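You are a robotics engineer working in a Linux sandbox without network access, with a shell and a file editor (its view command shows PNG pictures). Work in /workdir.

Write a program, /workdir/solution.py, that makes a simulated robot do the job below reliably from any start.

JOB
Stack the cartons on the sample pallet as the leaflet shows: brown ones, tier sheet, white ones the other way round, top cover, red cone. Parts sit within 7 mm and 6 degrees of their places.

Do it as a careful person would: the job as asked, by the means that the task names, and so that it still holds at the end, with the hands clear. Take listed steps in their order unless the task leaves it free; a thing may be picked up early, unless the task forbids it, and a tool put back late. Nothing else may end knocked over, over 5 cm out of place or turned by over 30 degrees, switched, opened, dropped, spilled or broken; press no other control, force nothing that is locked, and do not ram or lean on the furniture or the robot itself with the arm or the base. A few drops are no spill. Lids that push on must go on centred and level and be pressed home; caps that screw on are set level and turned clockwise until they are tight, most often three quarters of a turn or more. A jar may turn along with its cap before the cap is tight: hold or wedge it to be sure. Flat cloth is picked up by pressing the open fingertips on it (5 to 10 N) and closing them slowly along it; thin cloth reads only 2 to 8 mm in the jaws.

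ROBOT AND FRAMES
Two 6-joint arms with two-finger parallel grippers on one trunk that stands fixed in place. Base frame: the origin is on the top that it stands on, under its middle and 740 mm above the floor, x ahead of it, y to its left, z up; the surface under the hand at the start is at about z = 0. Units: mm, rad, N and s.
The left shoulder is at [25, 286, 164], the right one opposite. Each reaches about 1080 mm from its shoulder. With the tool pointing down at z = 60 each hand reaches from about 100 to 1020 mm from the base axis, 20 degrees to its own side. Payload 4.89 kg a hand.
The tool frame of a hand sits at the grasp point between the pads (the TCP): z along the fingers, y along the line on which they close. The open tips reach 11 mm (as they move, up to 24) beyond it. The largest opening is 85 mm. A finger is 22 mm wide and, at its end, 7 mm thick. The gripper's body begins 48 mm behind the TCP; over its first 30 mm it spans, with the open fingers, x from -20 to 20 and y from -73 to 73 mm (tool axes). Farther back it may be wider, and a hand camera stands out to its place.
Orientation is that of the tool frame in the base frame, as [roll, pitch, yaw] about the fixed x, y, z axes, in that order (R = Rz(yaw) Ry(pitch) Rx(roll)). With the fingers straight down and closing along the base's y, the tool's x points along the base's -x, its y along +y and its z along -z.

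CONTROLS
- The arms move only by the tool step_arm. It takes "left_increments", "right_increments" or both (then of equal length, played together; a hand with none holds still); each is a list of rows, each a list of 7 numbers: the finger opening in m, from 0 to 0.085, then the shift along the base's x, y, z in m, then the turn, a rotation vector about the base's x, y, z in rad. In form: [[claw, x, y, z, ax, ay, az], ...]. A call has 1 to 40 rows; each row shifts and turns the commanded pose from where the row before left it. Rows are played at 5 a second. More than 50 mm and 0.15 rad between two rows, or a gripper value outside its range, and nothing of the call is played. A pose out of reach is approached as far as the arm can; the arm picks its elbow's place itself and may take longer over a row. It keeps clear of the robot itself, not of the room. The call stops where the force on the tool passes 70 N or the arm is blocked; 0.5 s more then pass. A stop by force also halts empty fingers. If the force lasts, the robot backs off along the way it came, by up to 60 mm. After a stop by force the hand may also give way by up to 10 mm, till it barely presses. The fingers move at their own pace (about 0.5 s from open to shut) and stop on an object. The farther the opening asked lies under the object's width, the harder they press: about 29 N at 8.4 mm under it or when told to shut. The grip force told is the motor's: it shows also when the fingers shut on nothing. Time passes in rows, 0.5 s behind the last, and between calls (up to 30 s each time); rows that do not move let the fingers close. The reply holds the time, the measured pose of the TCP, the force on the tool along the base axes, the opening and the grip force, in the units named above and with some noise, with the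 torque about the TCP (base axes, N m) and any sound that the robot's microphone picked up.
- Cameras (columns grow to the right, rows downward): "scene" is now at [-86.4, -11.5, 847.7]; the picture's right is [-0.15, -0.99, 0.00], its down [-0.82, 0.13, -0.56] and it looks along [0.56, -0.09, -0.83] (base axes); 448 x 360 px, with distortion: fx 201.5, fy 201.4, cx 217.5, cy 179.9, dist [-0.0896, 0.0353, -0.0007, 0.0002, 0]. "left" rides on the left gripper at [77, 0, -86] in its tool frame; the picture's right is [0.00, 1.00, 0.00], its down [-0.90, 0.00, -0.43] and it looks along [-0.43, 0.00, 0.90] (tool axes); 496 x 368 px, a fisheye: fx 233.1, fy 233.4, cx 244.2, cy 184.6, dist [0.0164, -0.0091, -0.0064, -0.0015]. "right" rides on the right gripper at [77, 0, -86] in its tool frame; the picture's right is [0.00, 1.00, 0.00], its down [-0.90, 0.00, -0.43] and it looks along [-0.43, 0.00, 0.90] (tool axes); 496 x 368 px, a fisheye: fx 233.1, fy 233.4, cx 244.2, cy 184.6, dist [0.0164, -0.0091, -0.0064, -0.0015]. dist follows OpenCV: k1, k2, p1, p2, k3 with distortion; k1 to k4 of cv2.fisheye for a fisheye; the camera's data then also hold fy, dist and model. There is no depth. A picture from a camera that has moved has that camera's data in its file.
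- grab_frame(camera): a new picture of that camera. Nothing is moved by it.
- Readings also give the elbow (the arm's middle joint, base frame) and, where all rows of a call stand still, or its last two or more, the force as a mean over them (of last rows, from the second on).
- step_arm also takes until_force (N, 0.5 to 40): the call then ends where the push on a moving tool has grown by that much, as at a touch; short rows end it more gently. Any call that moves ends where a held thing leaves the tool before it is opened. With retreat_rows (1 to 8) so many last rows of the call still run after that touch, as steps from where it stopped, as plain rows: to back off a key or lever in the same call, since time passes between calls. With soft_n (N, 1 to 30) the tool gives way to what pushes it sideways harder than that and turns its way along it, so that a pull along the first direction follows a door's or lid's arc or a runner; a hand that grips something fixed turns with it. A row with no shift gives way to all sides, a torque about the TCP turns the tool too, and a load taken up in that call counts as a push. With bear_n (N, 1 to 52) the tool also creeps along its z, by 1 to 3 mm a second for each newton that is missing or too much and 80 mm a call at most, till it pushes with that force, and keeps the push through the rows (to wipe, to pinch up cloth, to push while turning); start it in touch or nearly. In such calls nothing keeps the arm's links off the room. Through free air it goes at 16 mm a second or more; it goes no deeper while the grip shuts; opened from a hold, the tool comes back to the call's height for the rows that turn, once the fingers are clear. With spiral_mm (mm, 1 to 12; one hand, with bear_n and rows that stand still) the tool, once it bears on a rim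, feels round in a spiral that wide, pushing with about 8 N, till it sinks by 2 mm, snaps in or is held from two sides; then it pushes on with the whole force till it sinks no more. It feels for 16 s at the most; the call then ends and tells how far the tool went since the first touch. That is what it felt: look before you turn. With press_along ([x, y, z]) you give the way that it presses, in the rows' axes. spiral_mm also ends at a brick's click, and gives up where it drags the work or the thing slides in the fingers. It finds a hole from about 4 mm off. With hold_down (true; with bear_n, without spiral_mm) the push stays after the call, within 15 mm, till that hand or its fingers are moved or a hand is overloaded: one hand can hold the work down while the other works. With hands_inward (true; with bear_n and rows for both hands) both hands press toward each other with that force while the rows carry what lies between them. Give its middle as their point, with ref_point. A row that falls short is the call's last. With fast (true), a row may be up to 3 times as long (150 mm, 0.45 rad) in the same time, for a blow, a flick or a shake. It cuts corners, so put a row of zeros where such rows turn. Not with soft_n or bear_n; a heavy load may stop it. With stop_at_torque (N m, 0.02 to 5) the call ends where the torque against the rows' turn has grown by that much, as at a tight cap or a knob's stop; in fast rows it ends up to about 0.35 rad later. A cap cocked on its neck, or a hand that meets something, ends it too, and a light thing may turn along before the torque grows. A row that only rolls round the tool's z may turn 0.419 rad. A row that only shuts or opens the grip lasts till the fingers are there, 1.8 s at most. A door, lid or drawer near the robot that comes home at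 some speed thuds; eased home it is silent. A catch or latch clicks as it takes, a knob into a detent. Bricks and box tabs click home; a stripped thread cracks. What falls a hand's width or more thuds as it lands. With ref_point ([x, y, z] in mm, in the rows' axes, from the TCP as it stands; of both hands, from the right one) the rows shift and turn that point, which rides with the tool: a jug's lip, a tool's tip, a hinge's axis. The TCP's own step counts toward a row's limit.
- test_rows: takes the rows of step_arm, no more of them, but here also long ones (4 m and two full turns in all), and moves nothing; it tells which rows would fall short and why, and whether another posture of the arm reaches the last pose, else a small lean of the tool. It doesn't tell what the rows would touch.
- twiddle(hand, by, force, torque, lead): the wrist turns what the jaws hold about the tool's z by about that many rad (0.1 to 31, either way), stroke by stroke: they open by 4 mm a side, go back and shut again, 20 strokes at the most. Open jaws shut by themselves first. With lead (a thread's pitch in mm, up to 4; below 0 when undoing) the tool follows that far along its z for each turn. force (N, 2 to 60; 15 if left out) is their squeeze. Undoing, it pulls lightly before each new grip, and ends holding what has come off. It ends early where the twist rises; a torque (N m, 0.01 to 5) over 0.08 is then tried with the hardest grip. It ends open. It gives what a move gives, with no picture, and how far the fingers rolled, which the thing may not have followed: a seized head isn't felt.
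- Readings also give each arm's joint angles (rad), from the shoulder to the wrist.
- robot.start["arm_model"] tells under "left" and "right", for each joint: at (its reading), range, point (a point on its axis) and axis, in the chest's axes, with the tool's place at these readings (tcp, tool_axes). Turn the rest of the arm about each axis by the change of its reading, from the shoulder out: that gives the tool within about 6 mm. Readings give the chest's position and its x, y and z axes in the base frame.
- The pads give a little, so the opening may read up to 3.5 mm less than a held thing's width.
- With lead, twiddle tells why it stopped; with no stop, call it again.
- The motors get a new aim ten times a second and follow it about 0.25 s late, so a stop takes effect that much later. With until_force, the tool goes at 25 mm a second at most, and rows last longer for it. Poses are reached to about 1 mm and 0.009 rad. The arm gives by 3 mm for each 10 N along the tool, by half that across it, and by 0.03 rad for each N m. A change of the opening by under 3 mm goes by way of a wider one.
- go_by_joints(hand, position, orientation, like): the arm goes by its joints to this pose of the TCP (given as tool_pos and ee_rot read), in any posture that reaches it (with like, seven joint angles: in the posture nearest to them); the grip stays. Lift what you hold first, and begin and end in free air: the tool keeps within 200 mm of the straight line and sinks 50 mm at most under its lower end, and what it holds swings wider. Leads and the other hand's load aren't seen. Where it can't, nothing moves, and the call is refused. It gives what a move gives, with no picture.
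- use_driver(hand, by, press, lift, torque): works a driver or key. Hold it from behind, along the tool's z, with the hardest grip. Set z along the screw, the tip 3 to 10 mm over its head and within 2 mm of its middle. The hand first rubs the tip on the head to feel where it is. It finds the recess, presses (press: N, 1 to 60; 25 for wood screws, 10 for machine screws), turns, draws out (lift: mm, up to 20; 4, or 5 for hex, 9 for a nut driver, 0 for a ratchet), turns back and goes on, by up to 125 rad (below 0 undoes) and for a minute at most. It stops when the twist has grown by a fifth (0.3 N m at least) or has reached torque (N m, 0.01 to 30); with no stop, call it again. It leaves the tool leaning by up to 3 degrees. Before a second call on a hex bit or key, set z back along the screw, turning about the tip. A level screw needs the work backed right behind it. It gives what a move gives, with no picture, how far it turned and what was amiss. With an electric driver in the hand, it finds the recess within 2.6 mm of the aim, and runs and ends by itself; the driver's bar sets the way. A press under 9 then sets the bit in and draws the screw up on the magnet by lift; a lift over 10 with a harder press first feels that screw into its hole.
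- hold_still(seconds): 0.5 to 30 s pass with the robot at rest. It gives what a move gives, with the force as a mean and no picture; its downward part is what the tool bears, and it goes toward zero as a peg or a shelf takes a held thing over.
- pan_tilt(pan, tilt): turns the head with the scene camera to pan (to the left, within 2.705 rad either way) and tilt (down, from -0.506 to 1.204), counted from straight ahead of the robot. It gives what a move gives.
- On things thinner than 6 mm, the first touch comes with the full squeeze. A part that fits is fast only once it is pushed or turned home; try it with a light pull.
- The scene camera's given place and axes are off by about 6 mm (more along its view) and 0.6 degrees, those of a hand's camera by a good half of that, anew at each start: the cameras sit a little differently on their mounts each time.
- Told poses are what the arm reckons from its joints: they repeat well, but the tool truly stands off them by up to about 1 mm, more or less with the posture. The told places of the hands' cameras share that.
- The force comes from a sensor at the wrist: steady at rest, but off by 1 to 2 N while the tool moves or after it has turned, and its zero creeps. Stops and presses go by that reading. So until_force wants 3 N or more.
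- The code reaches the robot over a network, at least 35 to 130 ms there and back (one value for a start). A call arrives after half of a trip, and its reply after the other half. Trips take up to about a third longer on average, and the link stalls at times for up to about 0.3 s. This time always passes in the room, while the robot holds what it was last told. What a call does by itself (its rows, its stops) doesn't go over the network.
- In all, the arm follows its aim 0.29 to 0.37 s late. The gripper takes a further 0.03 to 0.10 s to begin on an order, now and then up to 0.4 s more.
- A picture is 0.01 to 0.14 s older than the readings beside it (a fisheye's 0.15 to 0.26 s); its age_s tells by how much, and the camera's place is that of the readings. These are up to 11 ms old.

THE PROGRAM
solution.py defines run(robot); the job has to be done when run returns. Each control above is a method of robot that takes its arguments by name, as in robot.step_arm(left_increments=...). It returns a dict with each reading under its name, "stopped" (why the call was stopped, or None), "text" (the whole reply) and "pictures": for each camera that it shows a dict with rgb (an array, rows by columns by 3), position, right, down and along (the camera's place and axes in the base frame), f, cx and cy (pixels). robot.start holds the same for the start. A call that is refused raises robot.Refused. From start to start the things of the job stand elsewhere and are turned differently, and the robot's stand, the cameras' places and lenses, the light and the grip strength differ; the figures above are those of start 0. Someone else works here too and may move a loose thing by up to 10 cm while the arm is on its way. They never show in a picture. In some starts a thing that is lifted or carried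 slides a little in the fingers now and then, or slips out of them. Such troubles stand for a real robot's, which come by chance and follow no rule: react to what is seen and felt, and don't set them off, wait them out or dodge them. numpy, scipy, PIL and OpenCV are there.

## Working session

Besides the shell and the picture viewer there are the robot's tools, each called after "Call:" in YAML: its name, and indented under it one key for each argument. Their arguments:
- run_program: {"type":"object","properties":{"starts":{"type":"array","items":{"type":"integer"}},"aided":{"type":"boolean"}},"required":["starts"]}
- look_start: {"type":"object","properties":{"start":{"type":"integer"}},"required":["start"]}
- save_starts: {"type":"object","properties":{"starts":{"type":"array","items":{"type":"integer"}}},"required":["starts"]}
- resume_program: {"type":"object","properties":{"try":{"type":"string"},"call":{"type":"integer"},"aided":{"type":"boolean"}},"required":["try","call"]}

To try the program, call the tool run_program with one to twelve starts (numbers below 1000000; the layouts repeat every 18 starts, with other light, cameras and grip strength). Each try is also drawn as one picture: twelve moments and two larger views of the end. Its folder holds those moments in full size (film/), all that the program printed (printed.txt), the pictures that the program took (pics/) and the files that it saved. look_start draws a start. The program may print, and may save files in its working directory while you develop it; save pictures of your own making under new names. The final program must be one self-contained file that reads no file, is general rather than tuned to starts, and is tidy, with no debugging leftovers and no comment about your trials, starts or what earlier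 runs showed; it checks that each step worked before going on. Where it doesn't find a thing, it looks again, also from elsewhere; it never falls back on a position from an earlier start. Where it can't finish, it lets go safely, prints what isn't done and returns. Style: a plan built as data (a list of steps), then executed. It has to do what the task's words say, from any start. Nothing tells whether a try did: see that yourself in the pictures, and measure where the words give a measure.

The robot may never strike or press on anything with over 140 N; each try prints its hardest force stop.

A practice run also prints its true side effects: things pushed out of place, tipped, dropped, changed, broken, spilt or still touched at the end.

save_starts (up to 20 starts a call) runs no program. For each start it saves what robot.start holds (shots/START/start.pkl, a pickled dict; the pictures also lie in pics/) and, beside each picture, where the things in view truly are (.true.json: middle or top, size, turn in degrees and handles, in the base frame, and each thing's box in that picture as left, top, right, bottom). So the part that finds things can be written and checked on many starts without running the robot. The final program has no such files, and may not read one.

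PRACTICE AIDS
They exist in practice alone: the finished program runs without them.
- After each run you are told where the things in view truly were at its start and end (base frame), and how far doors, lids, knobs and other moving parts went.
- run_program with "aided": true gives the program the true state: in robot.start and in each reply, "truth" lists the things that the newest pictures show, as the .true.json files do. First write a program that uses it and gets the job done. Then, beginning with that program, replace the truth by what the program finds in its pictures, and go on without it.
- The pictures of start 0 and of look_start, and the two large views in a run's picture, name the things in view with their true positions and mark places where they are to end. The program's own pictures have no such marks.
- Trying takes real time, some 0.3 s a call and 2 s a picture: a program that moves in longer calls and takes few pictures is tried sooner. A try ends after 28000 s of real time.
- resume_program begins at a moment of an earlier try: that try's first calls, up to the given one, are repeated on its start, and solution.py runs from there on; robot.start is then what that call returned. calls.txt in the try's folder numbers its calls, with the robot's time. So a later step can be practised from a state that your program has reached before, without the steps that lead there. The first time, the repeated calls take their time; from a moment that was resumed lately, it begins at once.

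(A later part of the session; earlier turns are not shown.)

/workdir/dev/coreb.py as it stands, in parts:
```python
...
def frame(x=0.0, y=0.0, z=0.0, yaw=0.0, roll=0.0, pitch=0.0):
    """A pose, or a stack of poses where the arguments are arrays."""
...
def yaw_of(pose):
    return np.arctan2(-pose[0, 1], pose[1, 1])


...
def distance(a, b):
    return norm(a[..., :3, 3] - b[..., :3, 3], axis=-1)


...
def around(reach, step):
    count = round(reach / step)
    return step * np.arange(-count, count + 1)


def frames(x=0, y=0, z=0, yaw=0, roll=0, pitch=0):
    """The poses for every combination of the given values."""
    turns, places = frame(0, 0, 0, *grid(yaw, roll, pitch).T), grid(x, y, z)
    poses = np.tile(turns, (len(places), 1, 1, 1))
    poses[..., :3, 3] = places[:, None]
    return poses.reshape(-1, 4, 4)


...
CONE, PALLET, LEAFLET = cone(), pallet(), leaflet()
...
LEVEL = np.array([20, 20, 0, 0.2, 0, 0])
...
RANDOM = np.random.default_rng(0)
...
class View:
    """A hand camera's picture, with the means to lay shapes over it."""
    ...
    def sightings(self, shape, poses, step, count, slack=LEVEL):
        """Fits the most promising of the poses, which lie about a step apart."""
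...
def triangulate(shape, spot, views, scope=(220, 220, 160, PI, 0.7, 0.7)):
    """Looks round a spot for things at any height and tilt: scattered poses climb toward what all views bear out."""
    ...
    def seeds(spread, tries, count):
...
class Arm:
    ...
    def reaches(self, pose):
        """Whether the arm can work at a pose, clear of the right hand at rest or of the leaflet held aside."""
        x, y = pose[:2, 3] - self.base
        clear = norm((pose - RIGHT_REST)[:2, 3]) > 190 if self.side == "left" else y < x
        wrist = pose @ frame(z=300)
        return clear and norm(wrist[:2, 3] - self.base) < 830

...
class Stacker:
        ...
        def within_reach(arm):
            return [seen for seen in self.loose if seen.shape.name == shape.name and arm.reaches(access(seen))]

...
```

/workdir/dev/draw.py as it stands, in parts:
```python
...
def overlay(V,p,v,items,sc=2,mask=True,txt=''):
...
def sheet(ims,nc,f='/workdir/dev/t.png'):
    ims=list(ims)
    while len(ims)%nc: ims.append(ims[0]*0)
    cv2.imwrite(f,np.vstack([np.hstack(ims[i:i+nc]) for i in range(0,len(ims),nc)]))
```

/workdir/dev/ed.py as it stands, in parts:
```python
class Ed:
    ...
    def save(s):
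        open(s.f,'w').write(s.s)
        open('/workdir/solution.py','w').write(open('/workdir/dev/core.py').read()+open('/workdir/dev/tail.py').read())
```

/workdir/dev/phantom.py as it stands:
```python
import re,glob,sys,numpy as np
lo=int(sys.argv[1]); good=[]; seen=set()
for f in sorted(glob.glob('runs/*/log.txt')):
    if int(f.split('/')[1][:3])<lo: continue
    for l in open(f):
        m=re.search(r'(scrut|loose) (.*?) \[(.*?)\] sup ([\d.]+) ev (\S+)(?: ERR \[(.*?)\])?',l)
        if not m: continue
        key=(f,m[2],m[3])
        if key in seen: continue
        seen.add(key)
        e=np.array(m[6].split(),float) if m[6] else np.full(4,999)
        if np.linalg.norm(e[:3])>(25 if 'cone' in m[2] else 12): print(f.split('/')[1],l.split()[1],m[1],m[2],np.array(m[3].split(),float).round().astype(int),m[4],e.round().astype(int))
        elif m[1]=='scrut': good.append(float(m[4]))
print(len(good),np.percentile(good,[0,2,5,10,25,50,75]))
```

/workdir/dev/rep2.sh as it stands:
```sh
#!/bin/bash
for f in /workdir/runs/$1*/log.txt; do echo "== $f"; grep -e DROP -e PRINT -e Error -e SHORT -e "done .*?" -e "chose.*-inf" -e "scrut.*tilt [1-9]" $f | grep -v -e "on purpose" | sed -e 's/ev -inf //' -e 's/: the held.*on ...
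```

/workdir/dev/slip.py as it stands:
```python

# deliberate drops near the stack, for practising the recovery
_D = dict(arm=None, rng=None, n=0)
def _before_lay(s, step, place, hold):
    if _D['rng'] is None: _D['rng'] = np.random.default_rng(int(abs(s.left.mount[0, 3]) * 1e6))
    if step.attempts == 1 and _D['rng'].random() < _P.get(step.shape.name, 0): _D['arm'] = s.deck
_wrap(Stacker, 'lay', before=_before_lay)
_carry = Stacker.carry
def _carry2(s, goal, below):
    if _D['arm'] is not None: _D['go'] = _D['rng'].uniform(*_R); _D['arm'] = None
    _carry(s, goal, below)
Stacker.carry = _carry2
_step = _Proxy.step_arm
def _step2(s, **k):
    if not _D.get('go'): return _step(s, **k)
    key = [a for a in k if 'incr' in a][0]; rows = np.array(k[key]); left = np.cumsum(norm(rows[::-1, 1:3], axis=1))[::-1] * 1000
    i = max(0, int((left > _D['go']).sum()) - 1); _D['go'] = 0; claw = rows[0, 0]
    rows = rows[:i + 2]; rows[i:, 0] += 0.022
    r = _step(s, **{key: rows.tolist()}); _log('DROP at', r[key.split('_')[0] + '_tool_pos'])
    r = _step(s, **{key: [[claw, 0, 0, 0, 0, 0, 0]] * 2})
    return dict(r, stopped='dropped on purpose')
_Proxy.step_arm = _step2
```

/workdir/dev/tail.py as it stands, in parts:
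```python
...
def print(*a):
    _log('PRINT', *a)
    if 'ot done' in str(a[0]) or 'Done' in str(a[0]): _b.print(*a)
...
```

View /workdir/dev/t.png

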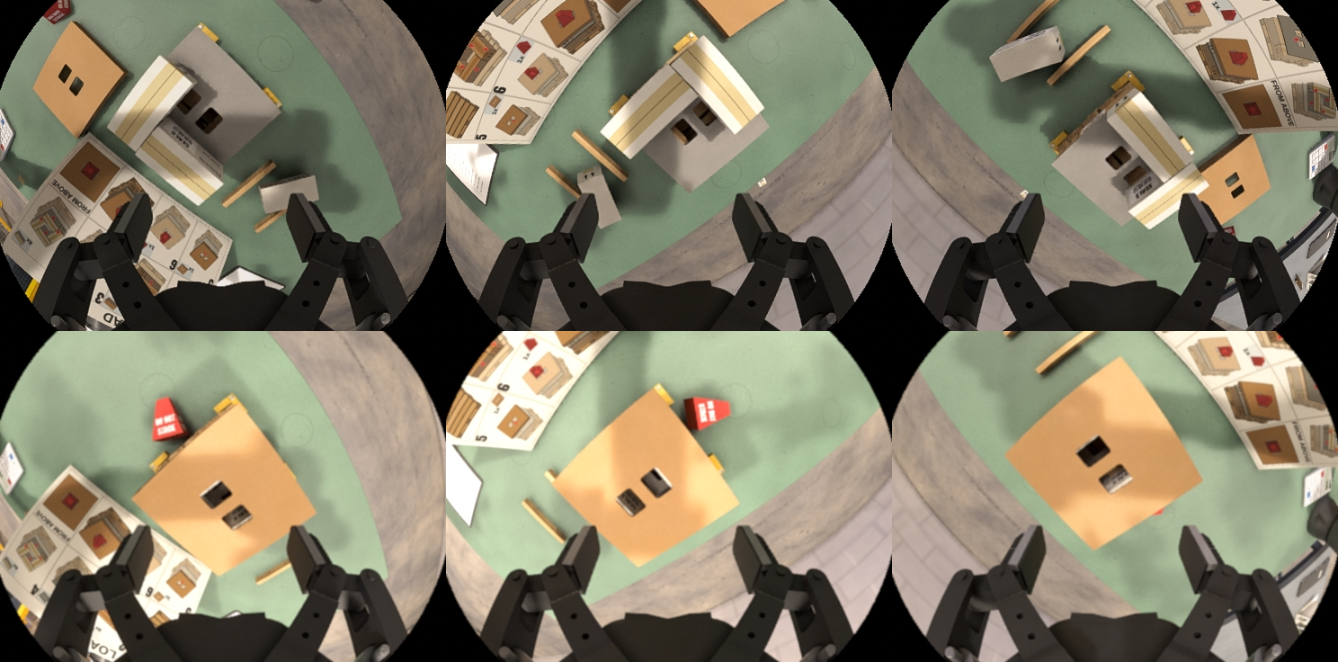

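```bash
cd /workdir && cp dev/coreb.py dev/core.py && python3 - <<'E'
import sys
sys.path.insert(0,'/workdir/dev'); from ed import Ed
e=Ed()
e.rep('''    poses = np.r_[seeds(scope * np.sign(LEVEL), 200000, 80), seeds(scope, 800000, 250)]
''','''    flat_on_table = scope * np.sign(LEVEL)
    poses = np.r_[seeds(flat_on_table, 200000, 80), seeds(scope, 800000, 250)]
''')
e.rep('''                for spot in arm.lookouts[np.argsort(distance(arm.lookouts, self.deck))]:
                    if lost and not within_reach(self.left) + within_reach(self.right):
''','''                spots = arm.lookouts @ frame(*RANDOM.uniform(-110, 110, 2))  # each search sees other hidden corners
                for spot in spots[np.argsort(distance(spots, self.deck))]:
                    if lost and arm.reaches(spot) and not within_reach(self.left) + within_reach(self.right):
''')
e.save()
E
awk 'length>120' dev/core.py; cat > /tmp/e.py <<'E'
import pickle,sys,numpy as np,warnings
warnings.simplefilter('error')
sys.path.insert(0,'dev'); import core as C
from dataclasses import replace
b=pickle.load(open('dev/bench.pkl','rb'))[0]
V=[C.View(p,p['hand'],p['opening'],p['mount']) for p in b['pics']]
sh=replace(C.CONE,spots={(5,6,5,6):C.CONE.spots[C.RED]})
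print(C.triangulate(sh,b['over'],V))
print([round(s.support,2) for s in C.triangulate(C.LEAFLET,C.frame(230,-150),V,(110,280,60,0.5,0.2,0.5))])
E
python3 /tmp/e.py; cat dev/core.py dev/tail.py > solution.py
```

```text
[]
[np.float64(0.7), np.float64(0.0), np.float64(0.7), np.float64(0.0), np.float64(0.55), np.float64(0.0), np.float64(0.7), np.float64(0.0), np.float64(0.48), np.float64(0.0), np.float64(0.51), np.float64(0.0), np.float64(0.53), np.float64(0.0), np.float64(0.43), np.float64(0.0)]
Exception ignored in: <_io.FileIO name='dev/bench.pkl' mode='rb' closefd=True>
Traceback (most recent call last):
  File "/tmp/e.py", line 5, in <module>
    b=pickle.load(open('dev/bench.pkl','rb'))[0]
ResourceWarning: unclosed file <_io.BufferedReader name='dev/bench.pkl'>
```

Call:
run_program:
  starts: [1128,128,129,130,131,132,133,134,135,136,137,138]
  aided: true

```text
start 1128: the program ran to its end; ended at 521 s after 286 calls; force stops 0; side effects: none; picture: runs/042_start1128/film.png
truly, at the start (base frame, mm): pourer carton middle [689.0, -231.0, 28.0], turned -170.0 degrees; pourer carton middle [677.0, -121.0, 28.0], turned 81.0 degrees; pourer carton middle [666.0, -361.0, 28.0], turned -92.0 degrees; pourer carton middle [669.0, 96.0, 28.0], turned 173.0 degrees; seal carton middle [644.0, 215.0, 28.0], turned -172.0 degrees; seal carton middle [643.0, -467.0, 28.0], turned 171.0 degrees; seal carton middle [678.0, -7.0, 28.0], turned -15.0 degrees; seal carton middle [473.0, -551.0, 28.0], turned 21.0 degrees; small tier sheet middle [465.0, -385.0, 20.0], turned 90.0 degrees; top cover middle [398.0, 262.0, 12.0], turned 41.0 degrees; warning cone middle [646.0, 318.0, 35.0], turned 10.0 degrees; clipboard middle [120.0, -650.0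, 9.0], turned 96.0 degrees; sample pallet middle [520.0, -150.0, 18.0], turned 90.0 degrees
truly, at the end (base frame, mm): pourer carton middle [463.0, -123.0, 64.0], turned 90.0 degrees; pourer carton middle [493.0, -206.0, 64.0], turned 0.0 degrees; seal carton middle [493.0, -93.0, 123.0], turned 180.0 degrees; seal carton middle [547.0, -207.0, 123.0], turned -180.0 degrees; seal carton middle [463.0, -178.0, 123.0], turned 90.0 degrees; small tier sheet middle [520.0, -150.0, 93.0], turned 90.0 degrees; top cover middle [521.0, -150.0, 142.0], turned 90.0 degrees; warning cone middle [521.0, -150.0, 188.0], turned 0.0 degrees
Done: the pallet is stacked.

start 128: the program ran to its end; ended at 562 s after 287 calls; force stops 0; side effects: none; picture: runs/042_start128/film.png
truly, at the start (base frame, mm): pourer carton middle [659.0, -305.0, 28.0], turned -5.0 degrees; pourer carton middle [682.0, -15.0, 28.0], turned 79.0 degrees; pourer carton middle [647.0, -414.0, 28.0], turned 105.0 degrees; pourer carton middle [640.0, 91.0, 28.0], turned -174.0 degrees; seal carton middle [633.0, 190.0, 28.0], turned -177.0 degrees; seal carton middle [508.0, -577.0, 28.0], turned 137.0 degrees; seal carton middle [444.0, 342.0, 28.0], turned 25.0 degrees; seal carton middle [626.0, -610.0, 28.0], turned 80.0 degrees; small tier sheet middle [465.0, -385.0, 20.0], turned 90.0 degrees; top cover middle [465.0, 85.0, 12.0], turned 90.0 degrees; warning cone middle [452.0, 230.0, 35.0], turned 13.0 degrees; sample pallet middle [520.0, -150.0, 18.0], turned 90.0 degrees; leaflet middle [222.0, -122.0, 133.0], turned 102.0 degrees
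truly, at the end (base frame, mm): pourer carton middle [463.0, -122.0, 64.0], turned 90.0 degrees; pourer carton middle [492.0, -208.0, 64.0], turned 180.0 degrees; seal carton middle [463.0, -179.0, 123.0], turned -90.0 degrees; seal carton middle [494.0, -94.0, 123.0], turned 0.0 degrees; seal carton middle [546.0, -208.0, 123.0], turned -180.0 degrees; small tier sheet middle [519.0, -151.0, 93.0], turned 90.0 degrees; top cover middle [520.0, -150.0, 142.0], turned 90.0 degrees; warning cone middle [519.0, -151.0, 188.0], turned 0.0 degrees
Done: the pallet is stacked.

start 129: the program ran to its end; ended at 645 s after 325 calls; force stops 0; side effects: none; picture: runs/042_start129/film.png
truly, at the start (base frame, mm): pourer carton middle [685.0, -240.0, 28.0], turned -48.0 degrees; pourer carton middle [643.0, 29.0, 28.0], turned -13.0 degrees; pourer carton middle [637.0, -375.0, 28.0], turned 151.0 degrees; pourer carton middle [606.0, 127.0, 28.0], turned 8.0 degrees; seal carton middle [631.0, 344.0, 28.0], turned 175.0 degrees; seal carton middle [665.0, -500.0, 28.0], turned -168.0 degrees; seal carton middle [652.0, 242.0, 28.0], turned -175.0 degrees; seal carton middle [602.0, -647.0, 28.0], turned 28.0 degrees; small tier sheet middle [465.0, -385.0, 20.0], turned 90.0 degrees; top cover middle [357.0, 115.0, 12.0], turned 180.0 degrees; warning cone middle [423.0, 290.0, 35.0], turned -151.0 degrees; sample pallet middle [520.0, -150.0, 18.0], turned 90.0 degrees; leaflet middle [243.0, -233.0, 133.0], turned 89.0 degrees
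truly, at the end (base frame, mm): pourer carton middle [463.0, -123.0, 64.0], turned -90.0 degrees; pourer carton middle [494.0, -207.0, 64.0], turned 180.0 degrees; seal carton middle [494.0, -94.0, 123.0], turned 180.0 degrees; seal carton middle [464.0, -176.0, 123.0], turned -90.0 degrees; seal carton middle [548.0, -207.0, 123.0], turned 0.0 degrees; small tier sheet middle [521.0, -150.0, 93.0], turned 90.0 degrees; top cover middle [520.0, -150.0, 142.0], turned -90.0 degrees; warning cone middle [520.0, -150.0, 188.0], turned -179.0 degrees; leaflet middle [242.0, -233.0, 133.0], turned 89.0 degrees
Done: the pallet is stacked.

start 130: the program ran to its end; ended at 502 s after 267 calls; force stops 0; side effects: none; picture: runs/042_start130/film.png
truly, at the start (base frame, mm): pourer carton middle [687.0, -219.0, 28.0], turned 74.0 degrees; pourer carton middle [681.0, -49.0, 28.0], turned 116.0 degrees; pourer carton middle [666.0, -409.0, 28.0], turned -148.0 degrees; pourer carton middle [612.0, 105.0, 28.0], turned -126.0 degrees; seal carton middle [625.0, 300.0, 28.0], turned 160.0 degrees; seal carton middle [498.0, -620.0, 28.0], turned -2.0 degrees; seal carton middle [352.0, 295.0, 28.0], turned -84.0 degrees; seal carton middle [626.0, -545.0, 28.0], turned 63.0 degrees; small tier sheet middle [465.0, -385.0, 20.0], turned 90.0 degrees; top cover middle [426.0, 92.0, 12.0], turned 11.0 degrees; warning cone middle [484.0, 304.0, 35.0], turned 102.0 degrees; sample pallet middle [520.0, -150.0, 18.0], turned 90.0 degrees
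truly, at the end (base frame, mm): pourer carton middle [464.0, -124.0, 64.0], turned 90.0 degrees; pourer carton middle [492.0, -206.0, 64.0], turned 180.0 degrees; seal carton middle [545.0, -207.0, 123.0], turned 0.0 degrees; seal carton middle [492.0, -93.0, 123.0], turned 0.0 degrees; seal carton middle [461.0, -177.0, 123.0], turned 90.0 degrees; small tier sheet middle [519.0, -150.0, 93.0], turned 90.0 degrees; top cover middle [520.0, -150.0, 142.0], turned 90.0 degrees; warning cone middle [520.0, -150.0, 188.0], turned 90.0 degrees
Done: the pallet is stacked.

start 131: the program ran to its end; ended at 557 s after 283 calls; force stops 0; side effects: none; picture: runs/042_start131/film.png
truly, at the start (base frame, mm): pourer carton middle [676.0, -309.0, 28.0], turned -178.0 degrees; pourer carton middle [632.0, 17.0, 28.0], turned 24.0 degrees; pourer carton middle [669.0, -396.0, 28.0], turned -180.0 degrees; pourer carton middle [691.0, -166.0, 28.0], turned 78.0 degrees; seal carton middle [628.0, 130.0, 28.0], turned -176.0 degrees; seal carton middle [671.0, -486.0, 28.0], turned 168.0 degrees; seal carton middle [631.0, 257.0, 28.0], turned -151.0 degrees; seal carton middle [573.0, -595.0, 28.0], turned 1.0 degrees; small tier sheet middle [465.0, -385.0, 20.0], turned 90.0 degrees; top cover middle [438.0, 76.0, 12.0], turned 93.0 degrees; warning cone middle [501.0, 219.0, 35.0], turned 158.0 degrees; sample pallet middle [520.0, -150.0, 18.0], turned 90.0 degrees
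truly, at the end (base frame, mm): pourer carton middle [463.0, -123.0, 64.0], turned -90.0 degrees; pourer carton middle [493.0, -206.0, 64.0], turned 180.0 degrees; seal carton middle [463.0, -177.0, 123.0], turned -90.0 degrees; seal carton middle [546.0, -207.0, 123.0], turned -180.0 degrees; seal carton middle [492.0, -93.0, 123.0], turned -180.0 degrees; small tier sheet middle [520.0, -150.0, 93.0], turned 90.0 degrees; top cover middle [520.0, -150.0, 142.0], turned 90.0 degrees; warning cone middle [520.0, -151.0, 188.0], turned -180.0 degrees
Done: the pallet is stacked.

start 132: the program ran to its end; ended at 494 s after 267 calls; force stops 0; side effects: none; picture: runs/042_start132/film.png
truly, at the start (base frame, mm): pourer carton middle [696.0, -129.0, 28.0], turned 0.0 degrees; pourer carton middle [663.0, 23.0, 28.0], turned 179.0 degrees; pourer carton middle [668.0, -325.0, 28.0], turned -164.0 degrees; pourer carton middle [678.0, 100.0, 28.0], turned -6.0 degrees; seal carton middle [656.0, 199.0, 28.0], turned 17.0 degrees; seal carton middle [517.0, -582.0, 28.0], turned 16.0 degrees; seal carton middle [652.0, 343.0, 28.0], turned -74.0 degrees; seal carton middle [654.0, -547.0, 28.0], turned 162.0 degrees; small tier sheet middle [465.0, -385.0, 20.0], turned 90.0 degrees; top cover middle [436.0, 130.0, 12.0], turned 133.0 degrees; warning cone middle [534.0, 342.0, 35.0], turned 149.0 degrees; sample pallet middle [520.0, -150.0, 18.0], turned 90.0 degrees; leaflet middle [247.0, -252.0, 133.0], turned 86.0 degrees
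truly, at the end (base frame, mm): pourer carton middle [463.0, -123.0, 64.0], turned 90.0 degrees; pourer carton middle [493.0, -206.0, 64.0], turned -180.0 degrees; seal carton middle [547.0, -206.0, 123.0], turned 0.0 degrees; seal carton middle [493.0, -94.0, 123.0], turned 0.0 degrees; seal carton middle [464.0, -177.0, 123.0], turned -90.0 degrees; small tier sheet middle [521.0, -150.0, 93.0], turned 90.0 degrees; top cover middle [519.0, -150.0, 142.0], turned 90.0 degrees; warning cone middle [519.0, -151.0, 188.0], turned -180.0 degrees; leaflet middle [246.0, -252.0, 133.0], turned 86.0 degrees
Done: the pallet is stacked.

start 133: the program ran to its end; ended at 512 s after 267 calls; force stops 0; side effects: none; picture: runs/042_start133/film.png
truly, at the start (base frame, mm): pourer carton middle [459.0, -594.0, 28.0], turned -56.0 degrees; pourer carton middle [674.0, -54.0, 28.0], turned -71.0 degrees; pourer carton middle [659.0, -379.0, 28.0], turned -160.0 degrees; pourer carton middle [668.0, 66.0, 28.0], turned -176.0 degrees; seal carton middle [635.0, 184.0, 28.0], turned -168.0 degrees; seal carton middle [640.0, -500.0, 28.0], turned 176.0 degrees; seal carton middle [605.0, 344.0, 28.0], turned -110.0 degrees; seal carton middle [615.0, -658.0, 28.0], turned -64.0 degrees; small tier sheet middle [465.0, -385.0, 20.0], turned 90.0 degrees; top cover middle [433.0, 77.0, 12.0], turned 35.0 degrees; warning cone middle [359.0, 277.0, 35.0], turned 168.0 degrees; sample pallet middle [520.0, -150.0, 18.0], turned 90.0 degrees
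truly, at the end (base frame, mm): pourer carton middle [493.0, -207.0, 64.0], turned 0.0 degrees; pourer carton middle [464.0, -123.0, 64.0], turned -90.0 degrees; seal carton middle [464.0, -177.0, 123.0], turned -90.0 degrees; seal carton middle [493.0, -93.0, 123.0], turned -180.0 degrees; seal carton middle [548.0, -206.0, 123.0], turned 0.0 degrees; small tier sheet middle [521.0, -150.0, 93.0], turned 90.0 degrees; top cover middle [520.0, -150.0, 142.0], turned 90.0 degrees; warning cone middle [519.0, -150.0, 188.0], turned 180.0 degrees
Done: the pallet is stacked.

start 134: the program ran to its end; ended at 559 s after 287 calls; force stops 0; side effects: none; picture: runs/042_start134/film.png
truly, at the start (base frame, mm): pourer carton middle [674.0, -378.0, 28.0], turned -154.0 degrees; pourer carton middle [639.0, 26.0, 28.0], turned 4.0 degrees; pourer carton middle [381.0, -202.0, 28.0], turned 81.0 degrees; pourer carton middle [630.0, 105.0, 28.0], turned 176.0 degrees; seal carton middle [703.0, 218.0, 28.0], turned -65.0 degrees; seal carton middle [668.0, -475.0, 28.0], turned -177.0 degrees; seal carton middle [536.0, 302.0, 28.0], turned -121.0 degrees; seal carton middle [507.0, -546.0, 28.0], turned 6.0 degrees; small tier sheet middle [465.0, -385.0, 20.0], turned 90.0 degrees; top cover middle [442.0, 67.0, 12.0], turned 85.0 degrees; warning cone middle [399.0, 215.0, 35.0], turned -76.0 degrees; sample pallet middle [520.0, -150.0, 18.0], turned 90.0 degrees; leaflet middle [205.0, -141.0, 133.0], turned 98.0 degrees
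truly, at the end (base frame, mm): pourer carton middle [492.0, -207.0, 64.0], turned -180.0 degrees; pourer carton middle [463.0, -124.0, 64.0], turned -90.0 degrees; seal carton middle [463.0, -178.0, 123.0], turned -90.0 degrees; seal carton middle [493.0, -94.0, 123.0], turned 180.0 degrees; seal carton middle [545.0, -207.0, 123.0], turned 0.0 degrees; small tier sheet middle [519.0, -150.0, 93.0], turned 90.0 degrees; top cover middle [520.0, -150.0, 142.0], turned 90.0 degrees; warning cone middle [520.0, -150.0, 188.0], turned -90.0 degrees
Done: the pallet is stacked.

start 135: the program ran to its end; ended at 569 s after 287 calls; force stops 0; side effects: none; picture: runs/042_start135/film.png
truly, at the start (base frame, mm): pourer carton middle [637.0, -318.0, 28.0], turned 178.0 degrees; pourer carton middle [683.0, -157.0, 28.0], turned -86.0 degrees; pourer carton middle [642.0, -398.0, 28.0], turned 169.0 degrees; pourer carton middle [657.0, 23.0, 28.0], turned 55.0 degrees; seal carton middle [644.0, 148.0, 28.0], turned -5.0 degrees; seal carton middle [673.0, -490.0, 28.0], turned 172.0 degrees; seal carton middle [691.0, 307.0, 28.0], turned -62.0 degrees; seal carton middle [473.0, -527.0, 28.0], turned 3.0 degrees; small tier sheet middle [465.0, -385.0, 20.0], turned 90.0 degrees; top cover middle [349.0, 86.0, 12.0], turned -97.0 degrees; warning cone middle [520.0, 312.0, 35.0], turned -143.0 degrees; sample pallet middle [520.0, -150.0, 18.0], turned 90.0 degrees
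truly, at the end (base frame, mm): pourer carton middle [493.0, -207.0, 64.0], turned -180.0 degrees; pourer carton middle [463.0, -123.0, 64.0], turned -90.0 degrees; seal carton middle [462.0, -178.0, 123.0], turned 90.0 degrees; seal carton middle [546.0, -208.0, 123.0], turned 180.0 degrees; seal carton middle [492.0, -94.0, 123.0], turned 0.0 degrees; small tier sheet middle [520.0, -151.0, 93.0], turned 90.0 degrees; top cover middle [520.0, -149.0, 142.0], turned -90.0 degrees; warning cone middle [520.0, -151.0, 188.0], turned 180.0 degrees; leaflet middle [219.0, -247.0, 133.0], turned 92.0 degrees
Done: the pallet is stacked.

start 136: the program ran to its end; ended at 599 s after 290 calls; force stops 0; side effects: none; picture: runs/042_start136/film.png
truly, at the start (base frame, mm): pourer carton middle [675.0, -290.0, 28.0], turned 83.0 degrees; pourer carton middle [683.0, -147.0, 28.0], turned 106.0 degrees; pourer carton middle [657.0, -482.0, 28.0], turned -177.0 degrees; pourer carton middle [639.0, 12.0, 28.0], turned 168.0 degrees; seal carton middle [659.0, 114.0, 28.0], turned -174.0 degrees; seal carton middle [641.0, -676.0, 28.0], turned -38.0 degrees; seal carton middle [675.0, 201.0, 28.0], turned 171.0 degrees; seal carton middle [511.0, -617.0, 28.0], turned 83.0 degrees; small tier sheet middle [465.0, -435.0, 20.0], turned 90.0 degrees; top cover middle [381.0, 227.0, 12.0], turned 4.0 degrees; warning cone middle [532.0, 157.0, 35.0], turned 133.0 degrees; sample pallet middle [520.0, -200.0, 18.0], turned 90.0 degrees; leaflet middle [256.0, -164.0, 133.0], turned 88.0 degrees
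truly, at the end (base frame, mm): pourer carton middle [492.0, -258.0, 64.0], turned -180.0 degrees; pourer carton middle [464.0, -174.0, 64.0], turned 90.0 degrees; seal carton middle [463.0, -228.0, 123.0], turned -90.0 degrees; seal carton middle [494.0, -143.0, 123.0], turned -180.0 degrees; seal carton middle [547.0, -259.0, 123.0], turned -180.0 degrees; small tier sheet middle [520.0, -202.0, 93.0], turned 90.0 degrees; top cover middle [521.0, -200.0, 142.0], turned 90.0 degrees; warning cone middle [519.0, -201.0, 188.0], turned 180.0 degrees
Done: the pallet is stacked.

start 137: the program ran to its end; ended at 569 s after 286 calls; force stops 0; side effects: none; picture: runs/042_start137/film.png
truly, at the start (base frame, mm): pourer carton middle [554.0, -690.0, 28.0], turned 154.0 degrees; pourer carton middle [657.0, -205.0, 28.0], turned -101.0 degrees; pourer carton middle [434.0, -593.0, 28.0], turned 3.0 degrees; pourer carton middle [665.0, 8.0, 28.0], turned 116.0 degrees; seal carton middle [556.0, 180.0, 28.0], turned 179.0 degrees; seal carton middle [608.0, -474.0, 28.0], turned 84.0 degrees; seal carton middle [641.0, 353.0, 28.0], turned -175.0 degrees; seal carton middle [671.0, -711.0, 28.0], turned 104.0 degrees; small tier sheet middle [465.0, -435.0, 20.0], turned 90.0 degrees; top cover middle [438.0, 20.0, 12.0], turned 162.0 degrees; warning cone middle [389.0, 184.0, 35.0], turned 88.0 degrees; sample pallet middle [520.0, -200.0, 18.0], turned 90.0 degrees; leaflet middle [181.0, -96.0, 133.0], turned 96.0 degrees
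truly, at the end (base frame, mm): pourer carton middle [494.0, -256.0, 64.0], turned -180.0 degrees; pourer carton middle [547.0, -143.0, 64.0], turned -180.0 degrees; pourer carton middle [462.0, -172.0, 64.0], turned 90.0 degrees; seal carton middle [463.0, -226.0, 123.0], turned -90.0 degrees; seal carton middle [492.0, -145.0, 123.0], turned 180.0 degrees; seal carton middle [547.0, -257.0, 123.0], turned 180.0 degrees; small tier sheet middle [521.0, -199.0, 93.0], turned 90.0 degrees; top cover middle [519.0, -200.0, 142.0], turned -90.0 degrees; warning cone middle [519.0, -200.0, 188.0], turned 90.0 degrees
Done: the pallet is stacked.

start 138: the program ran to its end; ended at 511 s after 273 calls; force stops 0; side effects: none; picture: runs/042_start138/film.png
truly, at the start (base frame, mm): pourer carton middle [689.0, -231.0, 28.0], turned -170.0 degrees; pourer carton middle [677.0, -121.0, 28.0], turned 81.0 degrees; pourer carton middle [666.0, -361.0, 28.0], turned -92.0 degrees; pourer carton middle [669.0, 96.0, 28.0], turned 173.0 degrees; seal carton middle [644.0, 215.0, 28.0], turned -172.0 degrees; seal carton middle [643.0, -467.0, 28.0], turned 171.0 degrees; seal carton middle [678.0, -7.0, 28.0], turned -15.0 degrees; seal carton middle [473.0, -551.0, 28.0], turned 21.0 degrees; small tier sheet middle [465.0, -385.0, 20.0], turned 90.0 degrees; top cover middle [398.0, 262.0, 12.0], turned 41.0 degrees; warning cone middle [646.0, 318.0, 35.0], turned 10.0 degrees; leaflet middle [191.0, -144.0, 133.0], turned 89.0 degrees; sample pallet middle [520.0, -150.0, 18.0], turned 90.0 degrees
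truly, at the end (base frame, mm): pourer carton middle [463.0, -123.0, 64.0], turned 90.0 degrees; pourer carton middle [493.0, -207.0, 64.0], turned 0.0 degrees; seal carton middle [493.0, -94.0, 123.0], turned 180.0 degrees; seal carton middle [547.0, -207.0, 123.0], turned -180.0 degrees; seal carton middle [462.0, -176.0, 123.0], turned 90.0 degrees; small tier sheet middle [520.0, -150.0, 93.0], turned 90.0 degrees; top cover middle [519.0, -150.0, 142.0], turned 90.0 degrees; warning cone middle [519.0, -149.0, 188.0], turned -1.0 degrees
Done: the pallet is stacked.
```

```bash
cd /workdir; dev/rep2.sh 042 | grep -v -e scrut -e Done:; python3 dev/phantom.py 42
```

```text
== /workdir/runs/042_start1128/log.txt
 467 c258 Upset: stopped in row 8 (left hand)
 481 c266 chose left red cone [630 262 69 98 0 0] sup 0.83 ERR [ 0 -0 -0 0] tilt 0
== /workdir/runs/042_start128/log.txt
 295 c149 Upset: stopped in row 9 (right hand)
 309 c157 chose right white [ 503 -532 55 -28 -0 0] sup 0.89 ERR [ 0 -0 -0 -0 ] tilt 0
 370 c177 chose right white [ 625 -610 55 -99 0 1] sup 0.88 ERR [ 0 -0 -0 0] tilt 0
== /workdir/runs/042_start129/log.txt
 73 c26 Upset: stopped in row 6 (left hand)
 87 c34 chose left brown [641 30 55 -12 -0 0] sup 0.88 ERR [-0 -0 0 0] tilt 0
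 146 c54 chose left brown [605 127 55 7 -1 0] sup 0.81 ERR [-0 -0 0 -0] tilt 0
 377 c186 Upset: stopped in row 12 (right hand)
 394 c197 chose right white [ 583 -494 56 -162 0 -0] sup 0.89 ERR [-1 -0 0 -0] tilt 0
 592 c298 Upset: stopped in row 7 (left hand)
 606 c306 chose left red cone [428 267 70 27 -1 0] sup 0.90 ERR [ 0 0 0 -0] tilt 0
== /workdir/runs/042_start130/log.txt
== /workdir/runs/042_start131/log.txt
 224 c102 Upset: the brown is not where it was
 243 c113 chose right brown [ 691 -316 54 176 0 0] sup 0.85 ERR [ 0 0 -0 0] tilt 0
== /workdir/runs/042_start132/log.txt
== /workdir/runs/042_start133/log.txt
== /workdir/runs/042_start134/log.txt
 319 c166 Upset: stopped in row 6 (right hand)
 339 c177 chose right white [ 507 -547 54 -174 0 0] sup 0.81 ERR [ 1 -1 -1 -0] tilt 0
== /workdir/runs/042_start135/log.txt
== /workdir/runs/042_start136/log.txt
 345 c169 Upset: stopped in row 11 (right hand)
 362 c180 chose right white [ 520 -561 55 -44 -0 0] sup 0.82 ERR [0 0 0 0] tilt 0
== /workdir/runs/042_start137/log.txt
 293 c146 Upset: the white is not where it was
 305 c154 chose right white [ 679 -493 55 81 -0 -0] sup 0.77 ERR [ 0 1 -0 0] tilt 0
== /workdir/runs/042_start138/log.txt
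11 [0.77  0.778 0.79  0.81  0.815 0.85  0.885]
```

```bash
cd /workdir && for s in 135 138 130; do echo $s $(grep STEP runs/042_start$s/log.txt | awk '{print $2}' | tr '\n' ' '); done; sed -n '/STEP white carton 3/,/STEP top/p' runs/042_start135/log.txt | grep -e loose -e chose -e STEP | sed 's/  */ /g' | cut -c1-120; sed -n '1,/STEP brown carton 2/p' runs/042_start135/log.txt | grep -e "loose white" | sed 's/  */ /g' | cut -c1-120; python3 - <<'E'
import pickle
for s in (135,138):
    P=pickle.load(open(f'/workdir/runs/042_start{s}/pics.pkl','rb'))
    print(s,[(i,p['tag']) for i,p in enumerate(P) if p['tag'] in('find','survey')])
E
```

```text
135 c2 c37 c77 c101 c121 c141 c161 c181 c201 c248 c268
138 c2 c39 c59 c103 c123 c143 c163 c183 c203 c234 c254
130 c2 c37 c57 c97 c117 c137 c157 c177 c208 c228 c248
 356.3 c181 STEP white carton 3
 356.3 c181 chose right white carton [ 473.8 -527.5 55. 2.4 0. 0. ] sup 0.99 ev 57 ERR [ 0.8 -0.5 -0.5 -0.6] tilt 0
 389.6 c201 STEP white carton 4
 467.0 c228 chose left white carton [691.4 306.1 55. 117.9 0. 0. ] sup 0.99 ev 56 ERR [ 0.4 -0.9 -0.5 -0.1] tilt 0
 502.2 c248 STEP top cover
 47.6 c17 loose white carton [645. 147. 55. 175.1 0. 0. ] sup 0.99 ev 57 ERR [ 1. -1. -0.5 0.1] tilt 0
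 47.6 c17 loose white carton [691.4 306.1 55. 117.9 0. 0. ] sup 0.99 ev 56 ERR [ 0.4 -0.9 -0.5 -0.1] tilt 0
135 [(0, 'survey'), (1, 'survey'), (2, 'survey'), (6, 'find'), (12, 'find'), (13, 'survey'), (14, 'survey'), (55, 'find'), (56, 'find'), (57, 'find'), (58, 'find')]
138 [(0, 'survey'), (1, 'survey'), (2, 'survey'), (6, 'find'), (18, 'find'), (19, 'find'), (20, 'find'), (21, 'survey'), (22, 'survey'), (56, 'find')]
```

```bash
cd /workdir && cat > /tmp/l.py <<'E'
import pickle,sys,numpy as np
sys.path.insert(0,'dev'); import core as C, draw
poses = C.frames(np.arange(100, 360, 5), np.arange(-450, 150, 5), 0, C.around(0.4, 0.025)); ims=[]
for s,ii in ((135,(6,12,55,56,57,58)),(138,(6,18,19,20,56))):
    P=pickle.load(open(f'runs/042_start{s}/pics.pkl','rb'))
    for i in ii:
        p=P[i]; v=C.View(p,p['hand'],p['opening'],p['mount'])
        b=max(v.sightings(C.LEAFLET,poses,5,4),key=lambda x:x.support)
        print(s,i,b.pose[:2,3].round(),round(np.degrees(C.yaw_of(b.pose)),1),round(b.support,2))
        if (s,i) in((135,12),(135,55),(138,18)): ims.append(draw.overlay(C,p,v,[],sc=1,txt=f'{s} {i}'))
draw.sheet(ims,3)
E
python3 /tmp/l.py; sed -n '/STEP white carton 4/,/chose/p' runs/042_start135/log.txt | sed 's/  */ /g' | cut -c1-150
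```

```text
135 6 [ 218. -249.] 1.3 0.91
135 12 [ 218. -249.] 1.3 0.89
135 55 [ 216. -219.] 9.1 0.64
135 56 [ 196. -227.] 13.5 0.6
135 57 [ 215. -217.] 9.3 0.69
135 58 [ 218. -248.] 1.7 0.83
138 6 [ 190. -144.] -1.3 0.77
138 18 [ 190. -144.] -1.4 0.76
138 19 [ 188. -144.] -0.8 0.72
138 20 [ 189. -143.] -0.5 0.91
138 56 [ 188. -143.] -1.7 0.83
 389.6 c201 STEP white carton 4
 405.1 c206 feel True short by [-0.1 -0.3 36. ] op 3.1 grip 33.5 F [0.1, -0.1, -2.8] [-0.08, 0.14, -0.01]
 408.1 c207 feel False short by [ 0.4 -0.3 -0.4] op 2.8 grip 33.1 F [0.3, 0.0, -2.7] [-0.1, 0.17, -0.01]
 442.1 c218 feel False short by [ 0.5 0.2 -0.5] op 60.5 grip 0.1 F [-0.4, 0.0, 0.4] [0.01, -0.02, 0.03]
 446.5 c220 leaflet lifted F [0.0, -0.5, -3.3] [-0.04, 0.09, 0.01]
 453.3 c222 feel True short by [-0.2 -0.2 3.5] op 2.8 grip 32.8 F [0.4, -0.4, -2.2] [-0.06, 0.1, -0.01]
 456.3 c223 feel False short by [ 0.3 0.3 -0.3] op 2.8 grip 33.5 F [0.2, 0.1, -3.1] [-0.04, 0.16, -0.03]
 467.0 c228 chose left white carton [691.4 306.1 55. 117.9 0. 0. ] sup 0.99 ev 56 ERR [ 0.4 -0.9 -0.5 -0.1] tilt 0
```

View /workdir/dev/t.png

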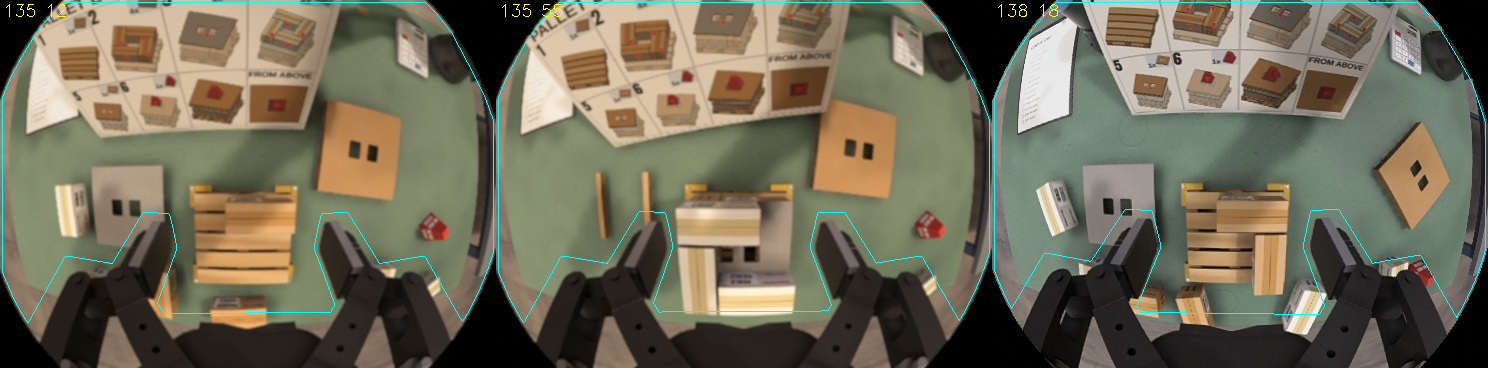

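```bash
cd /workdir && (cat dev/core.py dev/tail.py dev/slip.py; echo "_P={'brown carton':.3,'white carton':.6,'tier sheet':.6,'top cover':.6,'red cone':.6}; _R=(30,170); MAX_ATTEMPTS=10") > solution.py
```

```text
(no output)
```

Call:
run_program:
  starts: [139,140,141,142,143,144]
  aided: true

```text
start 139: the program ran to its end; ended at 1130 s after 488 calls; force stops 0; side effects: pourer carton was dropped, not set down; seal carton was dropped, not set down; seal carton was dropped, not set down; picture: runs/043_start139/film.png
truly, at the start (base frame, mm): pourer carton middle [691.0, -267.0, 28.0], turned -97.0 degrees; pourer carton middle [687.0, -74.0, 28.0], turned 81.0 degrees; pourer carton middle [454.0, -552.0, 28.0], turned 37.0 degrees; pourer carton middle [653.0, 100.0, 28.0], turned -104.0 degrees; seal carton middle [571.0, 403.0, 28.0], turned -15.0 degrees; seal carton middle [645.0, -467.0, 28.0], turned -169.0 degrees; seal carton middle [649.0, 268.0, 28.0], turned 157.0 degrees; seal carton middle [631.0, -606.0, 28.0], turned -25.0 degrees; small tier sheet middle [465.0, -385.0, 20.0], turned 90.0 degrees; top cover middle [462.0, 77.0, 12.0], turned 25.0 degrees; warning cone middle [370.0, 331.0, 35.0], turned -95.0 degrees; sample pallet middle [520.0, -150.0, 18.0], turned 90.0 degrees; leaflet middle [193.0, -82.0, 133.0], turned 84.0 degrees
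truly, at the end (base frame, mm): pourer carton middle [463.0, -123.0, 64.0], turned 90.0 degrees; pourer carton middle [495.0, -204.0, 64.0], turned -1.0 degrees; seal carton middle [492.0, -96.0, 123.0], turned -2.0 degrees; seal carton middle [465.0, -178.0, 123.0], turned -90.0 degrees; seal carton middle [548.0, -206.0, 123.0], turned 0.0 degrees; small tier sheet middle [522.0, -150.0, 93.0], turned 90.0 degrees; top cover middle [521.0, -148.0, 142.0], turned 90.0 degrees; warning cone middle [518.0, -150.0, 188.0], turned -1.0 degrees
Done: the pallet is stacked.

start 140: the program ran to its end; ended at 1309 s after 552 calls; force stops 0; side effects: seal carton was dropped, not set down; seal carton was dropped, not set down; seal carton was dropped, not set down; picture: runs/043_start140/film.png
truly, at the start (base frame, mm): pourer carton middle [637.0, -296.0, 28.0], turned -178.0 degrees; pourer carton middle [610.0, 30.0, 28.0], turned -94.0 degrees; pourer carton middle [628.0, -649.0, 28.0], turned 155.0 degrees; pourer carton middle [667.0, -153.0, 28.0], turned -93.0 degrees; seal carton middle [655.0, 138.0, 28.0], turned 170.0 degrees; seal carton middle [629.0, -419.0, 28.0], turned 136.0 degrees; seal carton middle [558.0, 322.0, 28.0], turned 3.0 degrees; seal carton middle [512.0, -595.0, 28.0], turned -91.0 degrees; small tier sheet middle [465.0, -385.0, 20.0], turned 90.0 degrees; top cover middle [454.0, 75.0, 12.0], turned -171.0 degrees; warning cone middle [664.0, 246.0, 35.0], turned 9.0 degrees; sample pallet middle [520.0, -150.0, 18.0], turned 90.0 degrees; leaflet middle [199.0, -164.0, 133.0], turned 91.0 degrees
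truly, at the end (base frame, mm): pourer carton middle [463.0, -123.0, 64.0], turned -90.0 degrees; pourer carton middle [492.0, -208.0, 64.0], turned 180.0 degrees; seal carton middle [463.0, -178.0, 123.0], turned -90.0 degrees; seal carton middle [493.0, -94.0, 123.0], turned 0.0 degrees; seal carton middle [545.0, -208.0, 123.0], turned 0.0 degrees; small tier sheet middle [518.0, -151.0, 93.0], turned 90.0 degrees; top cover middle [520.0, -150.0, 142.0], turned -90.0 degrees; warning cone middle [520.0, -150.0, 188.0], turned 0.0 degrees
Done: the pallet is stacked.

start 141: the program ran to its end; ended at 1388 s after 473 calls; force stops 0; side effects: seal carton was dropped, not set down; seal carton was dropped, not set down; seal carton was dropped, not set down; picture: runs/043_start141/film.png
truly, at the start (base frame, mm): pourer carton middle [681.0, -271.0, 28.0], turned 107.0 degrees; pourer carton middle [675.0, -124.0, 28.0], turned 101.0 degrees; pourer carton middle [660.0, -402.0, 28.0], turned -170.0 degrees; pourer carton middle [686.0, 272.0, 28.0], turned -2.0 degrees; seal carton middle [624.0, 182.0, 28.0], turned 178.0 degrees; seal carton middle [663.0, -613.0, 28.0], turned 95.0 degrees; seal carton middle [573.0, 381.0, 28.0], turned -70.0 degrees; seal carton middle [411.0, -625.0, 28.0], turned -111.0 degrees; small tier sheet middle [465.0, -385.0, 20.0], turned 90.0 degrees; top cover middle [465.0, 85.0, 12.0], turned 90.0 degrees; warning cone middle [440.0, 291.0, 35.0], turned -76.0 degrees; sample pallet middle [520.0, -150.0, 18.0], turned 90.0 degrees; leaflet middle [248.0, -91.0, 133.0], turned 88.0 degrees
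truly, at the end (base frame, mm): pourer carton middle [463.0, -124.0, 64.0], turned 90.0 degrees; pourer carton middle [494.0, -207.0, 64.0], turned 180.0 degrees; seal carton middle [577.0, -124.0, 123.0], turned 90.0 degrees; seal carton middle [547.0, -208.0, 123.0], turned -180.0 degrees; seal carton middle [504.0, 13.0, 35.0], turned -5.0 degrees; seal carton middle [464.0, -178.0, 123.0], turned 90.0 degrees; small tier sheet middle [521.0, -151.0, 93.0], turned 90.0 degrees; top cover middle [458.0, 135.0, 12.0], turned 93.0 degrees; warning cone middle [440.0, 291.0, 35.0], turned -76.0 degrees
Not done: white carton 4, top cover, red cone

start 142: the program ran to its end; ended at 1254 s after 400 calls; force stops 0; side effects: none; picture: runs/043_start142/film.png
truly, at the start (base frame, mm): pourer carton middle [619.0, -319.0, 28.0], turned -179.0 degrees; pourer carton middle [716.0, -194.0, 28.0], turned -95.0 degrees; pourer carton middle [662.0, -387.0, 28.0], turned -177.0 degrees; pourer carton middle [674.0, -20.0, 28.0], turned 66.0 degrees; seal carton middle [649.0, 194.0, 28.0], turned -178.0 degrees; seal carton middle [699.0, -491.0, 28.0], turned 88.0 degrees; seal carton middle [594.0, 286.0, 28.0], turned -6.0 degrees; seal carton middle [475.0, -546.0, 28.0], turned -36.0 degrees; small tier sheet middle [465.0, -385.0, 20.0], turned 90.0 degrees; top cover middle [460.0, 112.0, 12.0], turned 27.0 degrees; warning cone middle [639.0, 95.0, 35.0], turned -106.0 degrees; leaflet middle [195.0, -139.0, 133.0], turned 88.0 degrees; sample pallet middle [520.0, -150.0, 18.0], turned 90.0 degrees
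truly, at the end (base frame, mm): pourer carton middle [576.0, -177.0, 64.0], turned -90.0 degrees; pourer carton middle [493.0, -208.0, 64.0], turned -179.0 degrees; pourer carton middle [463.0, -123.0, 64.0], turned 90.0 degrees; seal carton middle [649.0, 194.0, 28.0], turned -178.0 degrees; seal carton middle [462.0, -177.0, 123.0], turned -90.0 degrees; seal carton middle [594.0, 286.0, 28.0], turned -6.0 degrees; seal carton middle [501.0, -296.0, 25.0], turned 0.0 degrees; small tier sheet middle [520.0, -151.0, 93.0], turned 90.0 degrees; top cover middle [460.0, 112.0, 12.0], turned 27.0 degrees; warning cone middle [639.0, 95.0, 35.0], turned -106.0 degrees
Not done: white carton 2, white carton 3, white carton 4, top cover, red cone

start 143: the program ran to its end; ended at 1039 s after 372 calls; force stops 0; side effects: none; picture: runs/043_start143/film.png
truly, at the start (base frame, mm): pourer carton middle [655.0, -330.0, 28.0], turned -63.0 degrees; pourer carton middle [666.0, 48.0, 28.0], turned -165.0 degrees; pourer carton middle [469.0, -611.0, 28.0], turned -46.0 degrees; pourer carton middle [672.0, -69.0, 28.0], turned -94.0 degrees; seal carton middle [649.0, 378.0, 28.0], turned -161.0 degrees; seal carton middle [652.0, -503.0, 28.0], turned -172.0 degrees; seal carton middle [658.0, 208.0, 28.0], turned -59.0 degrees; seal carton middle [682.0, -602.0, 28.0], turned 175.0 degrees; small tier sheet middle [465.0, -385.0, 20.0], turned 90.0 degrees; top cover middle [480.0, 80.0, 12.0], turned 179.0 degrees; warning cone middle [434.0, 243.0, 35.0], turned -52.0 degrees; sample pallet middle [520.0, -150.0, 18.0], turned 90.0 degrees; leaflet middle [238.0, -53.0, 133.0], turned 91.0 degrees
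truly, at the end (base frame, mm): pourer carton middle [547.0, -94.0, 64.0], turned 180.0 degrees; pourer carton middle [492.0, -207.0, 64.0], turned 0.0 degrees; pourer carton middle [463.0, -124.0, 64.0], turned -90.0 degrees; seal carton middle [518.0, -33.0, 37.0], turned 180.0 degrees; seal carton middle [463.0, -177.0, 123.0], turned -90.0 degrees; seal carton middle [577.0, -122.0, 123.0], turned -90.0 degrees; seal carton middle [546.0, -207.0, 123.0], turned -180.0 degrees; small tier sheet middle [520.0, -150.0, 93.0], turned 90.0 degrees; top cover middle [481.0, 85.0, 12.0], turned 180.0 degrees; warning cone middle [434.0, 243.0, 35.0], turned -52.0 degrees
Not done: white carton 4, top cover, red cone

start 144: the program ran to its end; ended at 1203 s after 525 calls; force stops 0; side effects: pourer carton was dropped, not set down; seal carton was dropped, not set down; pourer carton was dropped, not set down; seal carton was dropped, not set down; picture: runs/043_start144/film.png
truly, at the start (base frame, mm): pourer carton middle [681.0, -215.0, 28.0], turned -113.0 degrees; pourer carton middle [643.0, -36.0, 28.0], turned 169.0 degrees; pourer carton middle [632.0, -372.0, 28.0], turned -149.0 degrees; pourer carton middle [657.0, 75.0, 28.0], turned -177.0 degrees; seal carton middle [624.0, 147.0, 28.0], turned -1.0 degrees; seal carton middle [645.0, -499.0, 28.0], turned 44.0 degrees; seal carton middle [597.0, 301.0, 28.0], turned -150.0 degrees; seal carton middle [648.0, -663.0, 28.0], turned -131.0 degrees; small tier sheet middle [465.0, -435.0, 20.0], turned 90.0 degrees; top cover middle [392.0, 40.0, 12.0], turned 171.0 degrees; warning cone middle [350.0, 225.0, 35.0], turned -56.0 degrees; sample pallet middle [520.0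, -200.0, 18.0], turned 90.0 degrees; leaflet middle [252.0, -318.0, 133.0], turned 94.0 degrees
truly, at the end (base frame, mm): pourer carton middle [463.0, -173.0, 64.0], turned 90.0 degrees; pourer carton middle [494.0, -258.0, 64.0], turned -180.0 degrees; seal carton middle [464.0, -227.0, 123.0], turned 90.0 degrees; seal carton middle [494.0, -144.0, 123.0], turned -180.0 degrees; seal carton middle [547.0, -258.0, 123.0], turned -180.0 degrees; small tier sheet middle [521.0, -201.0, 93.0], turned 90.0 degrees; top cover middle [519.0, -199.0, 142.0], turned -90.0 degrees; warning cone middle [519.0, -200.0, 188.0], turned 0.0 degrees; leaflet middle [252.0, -316.0, 133.0], turned 94.0 degrees
Done: the pallet is stacked.
```

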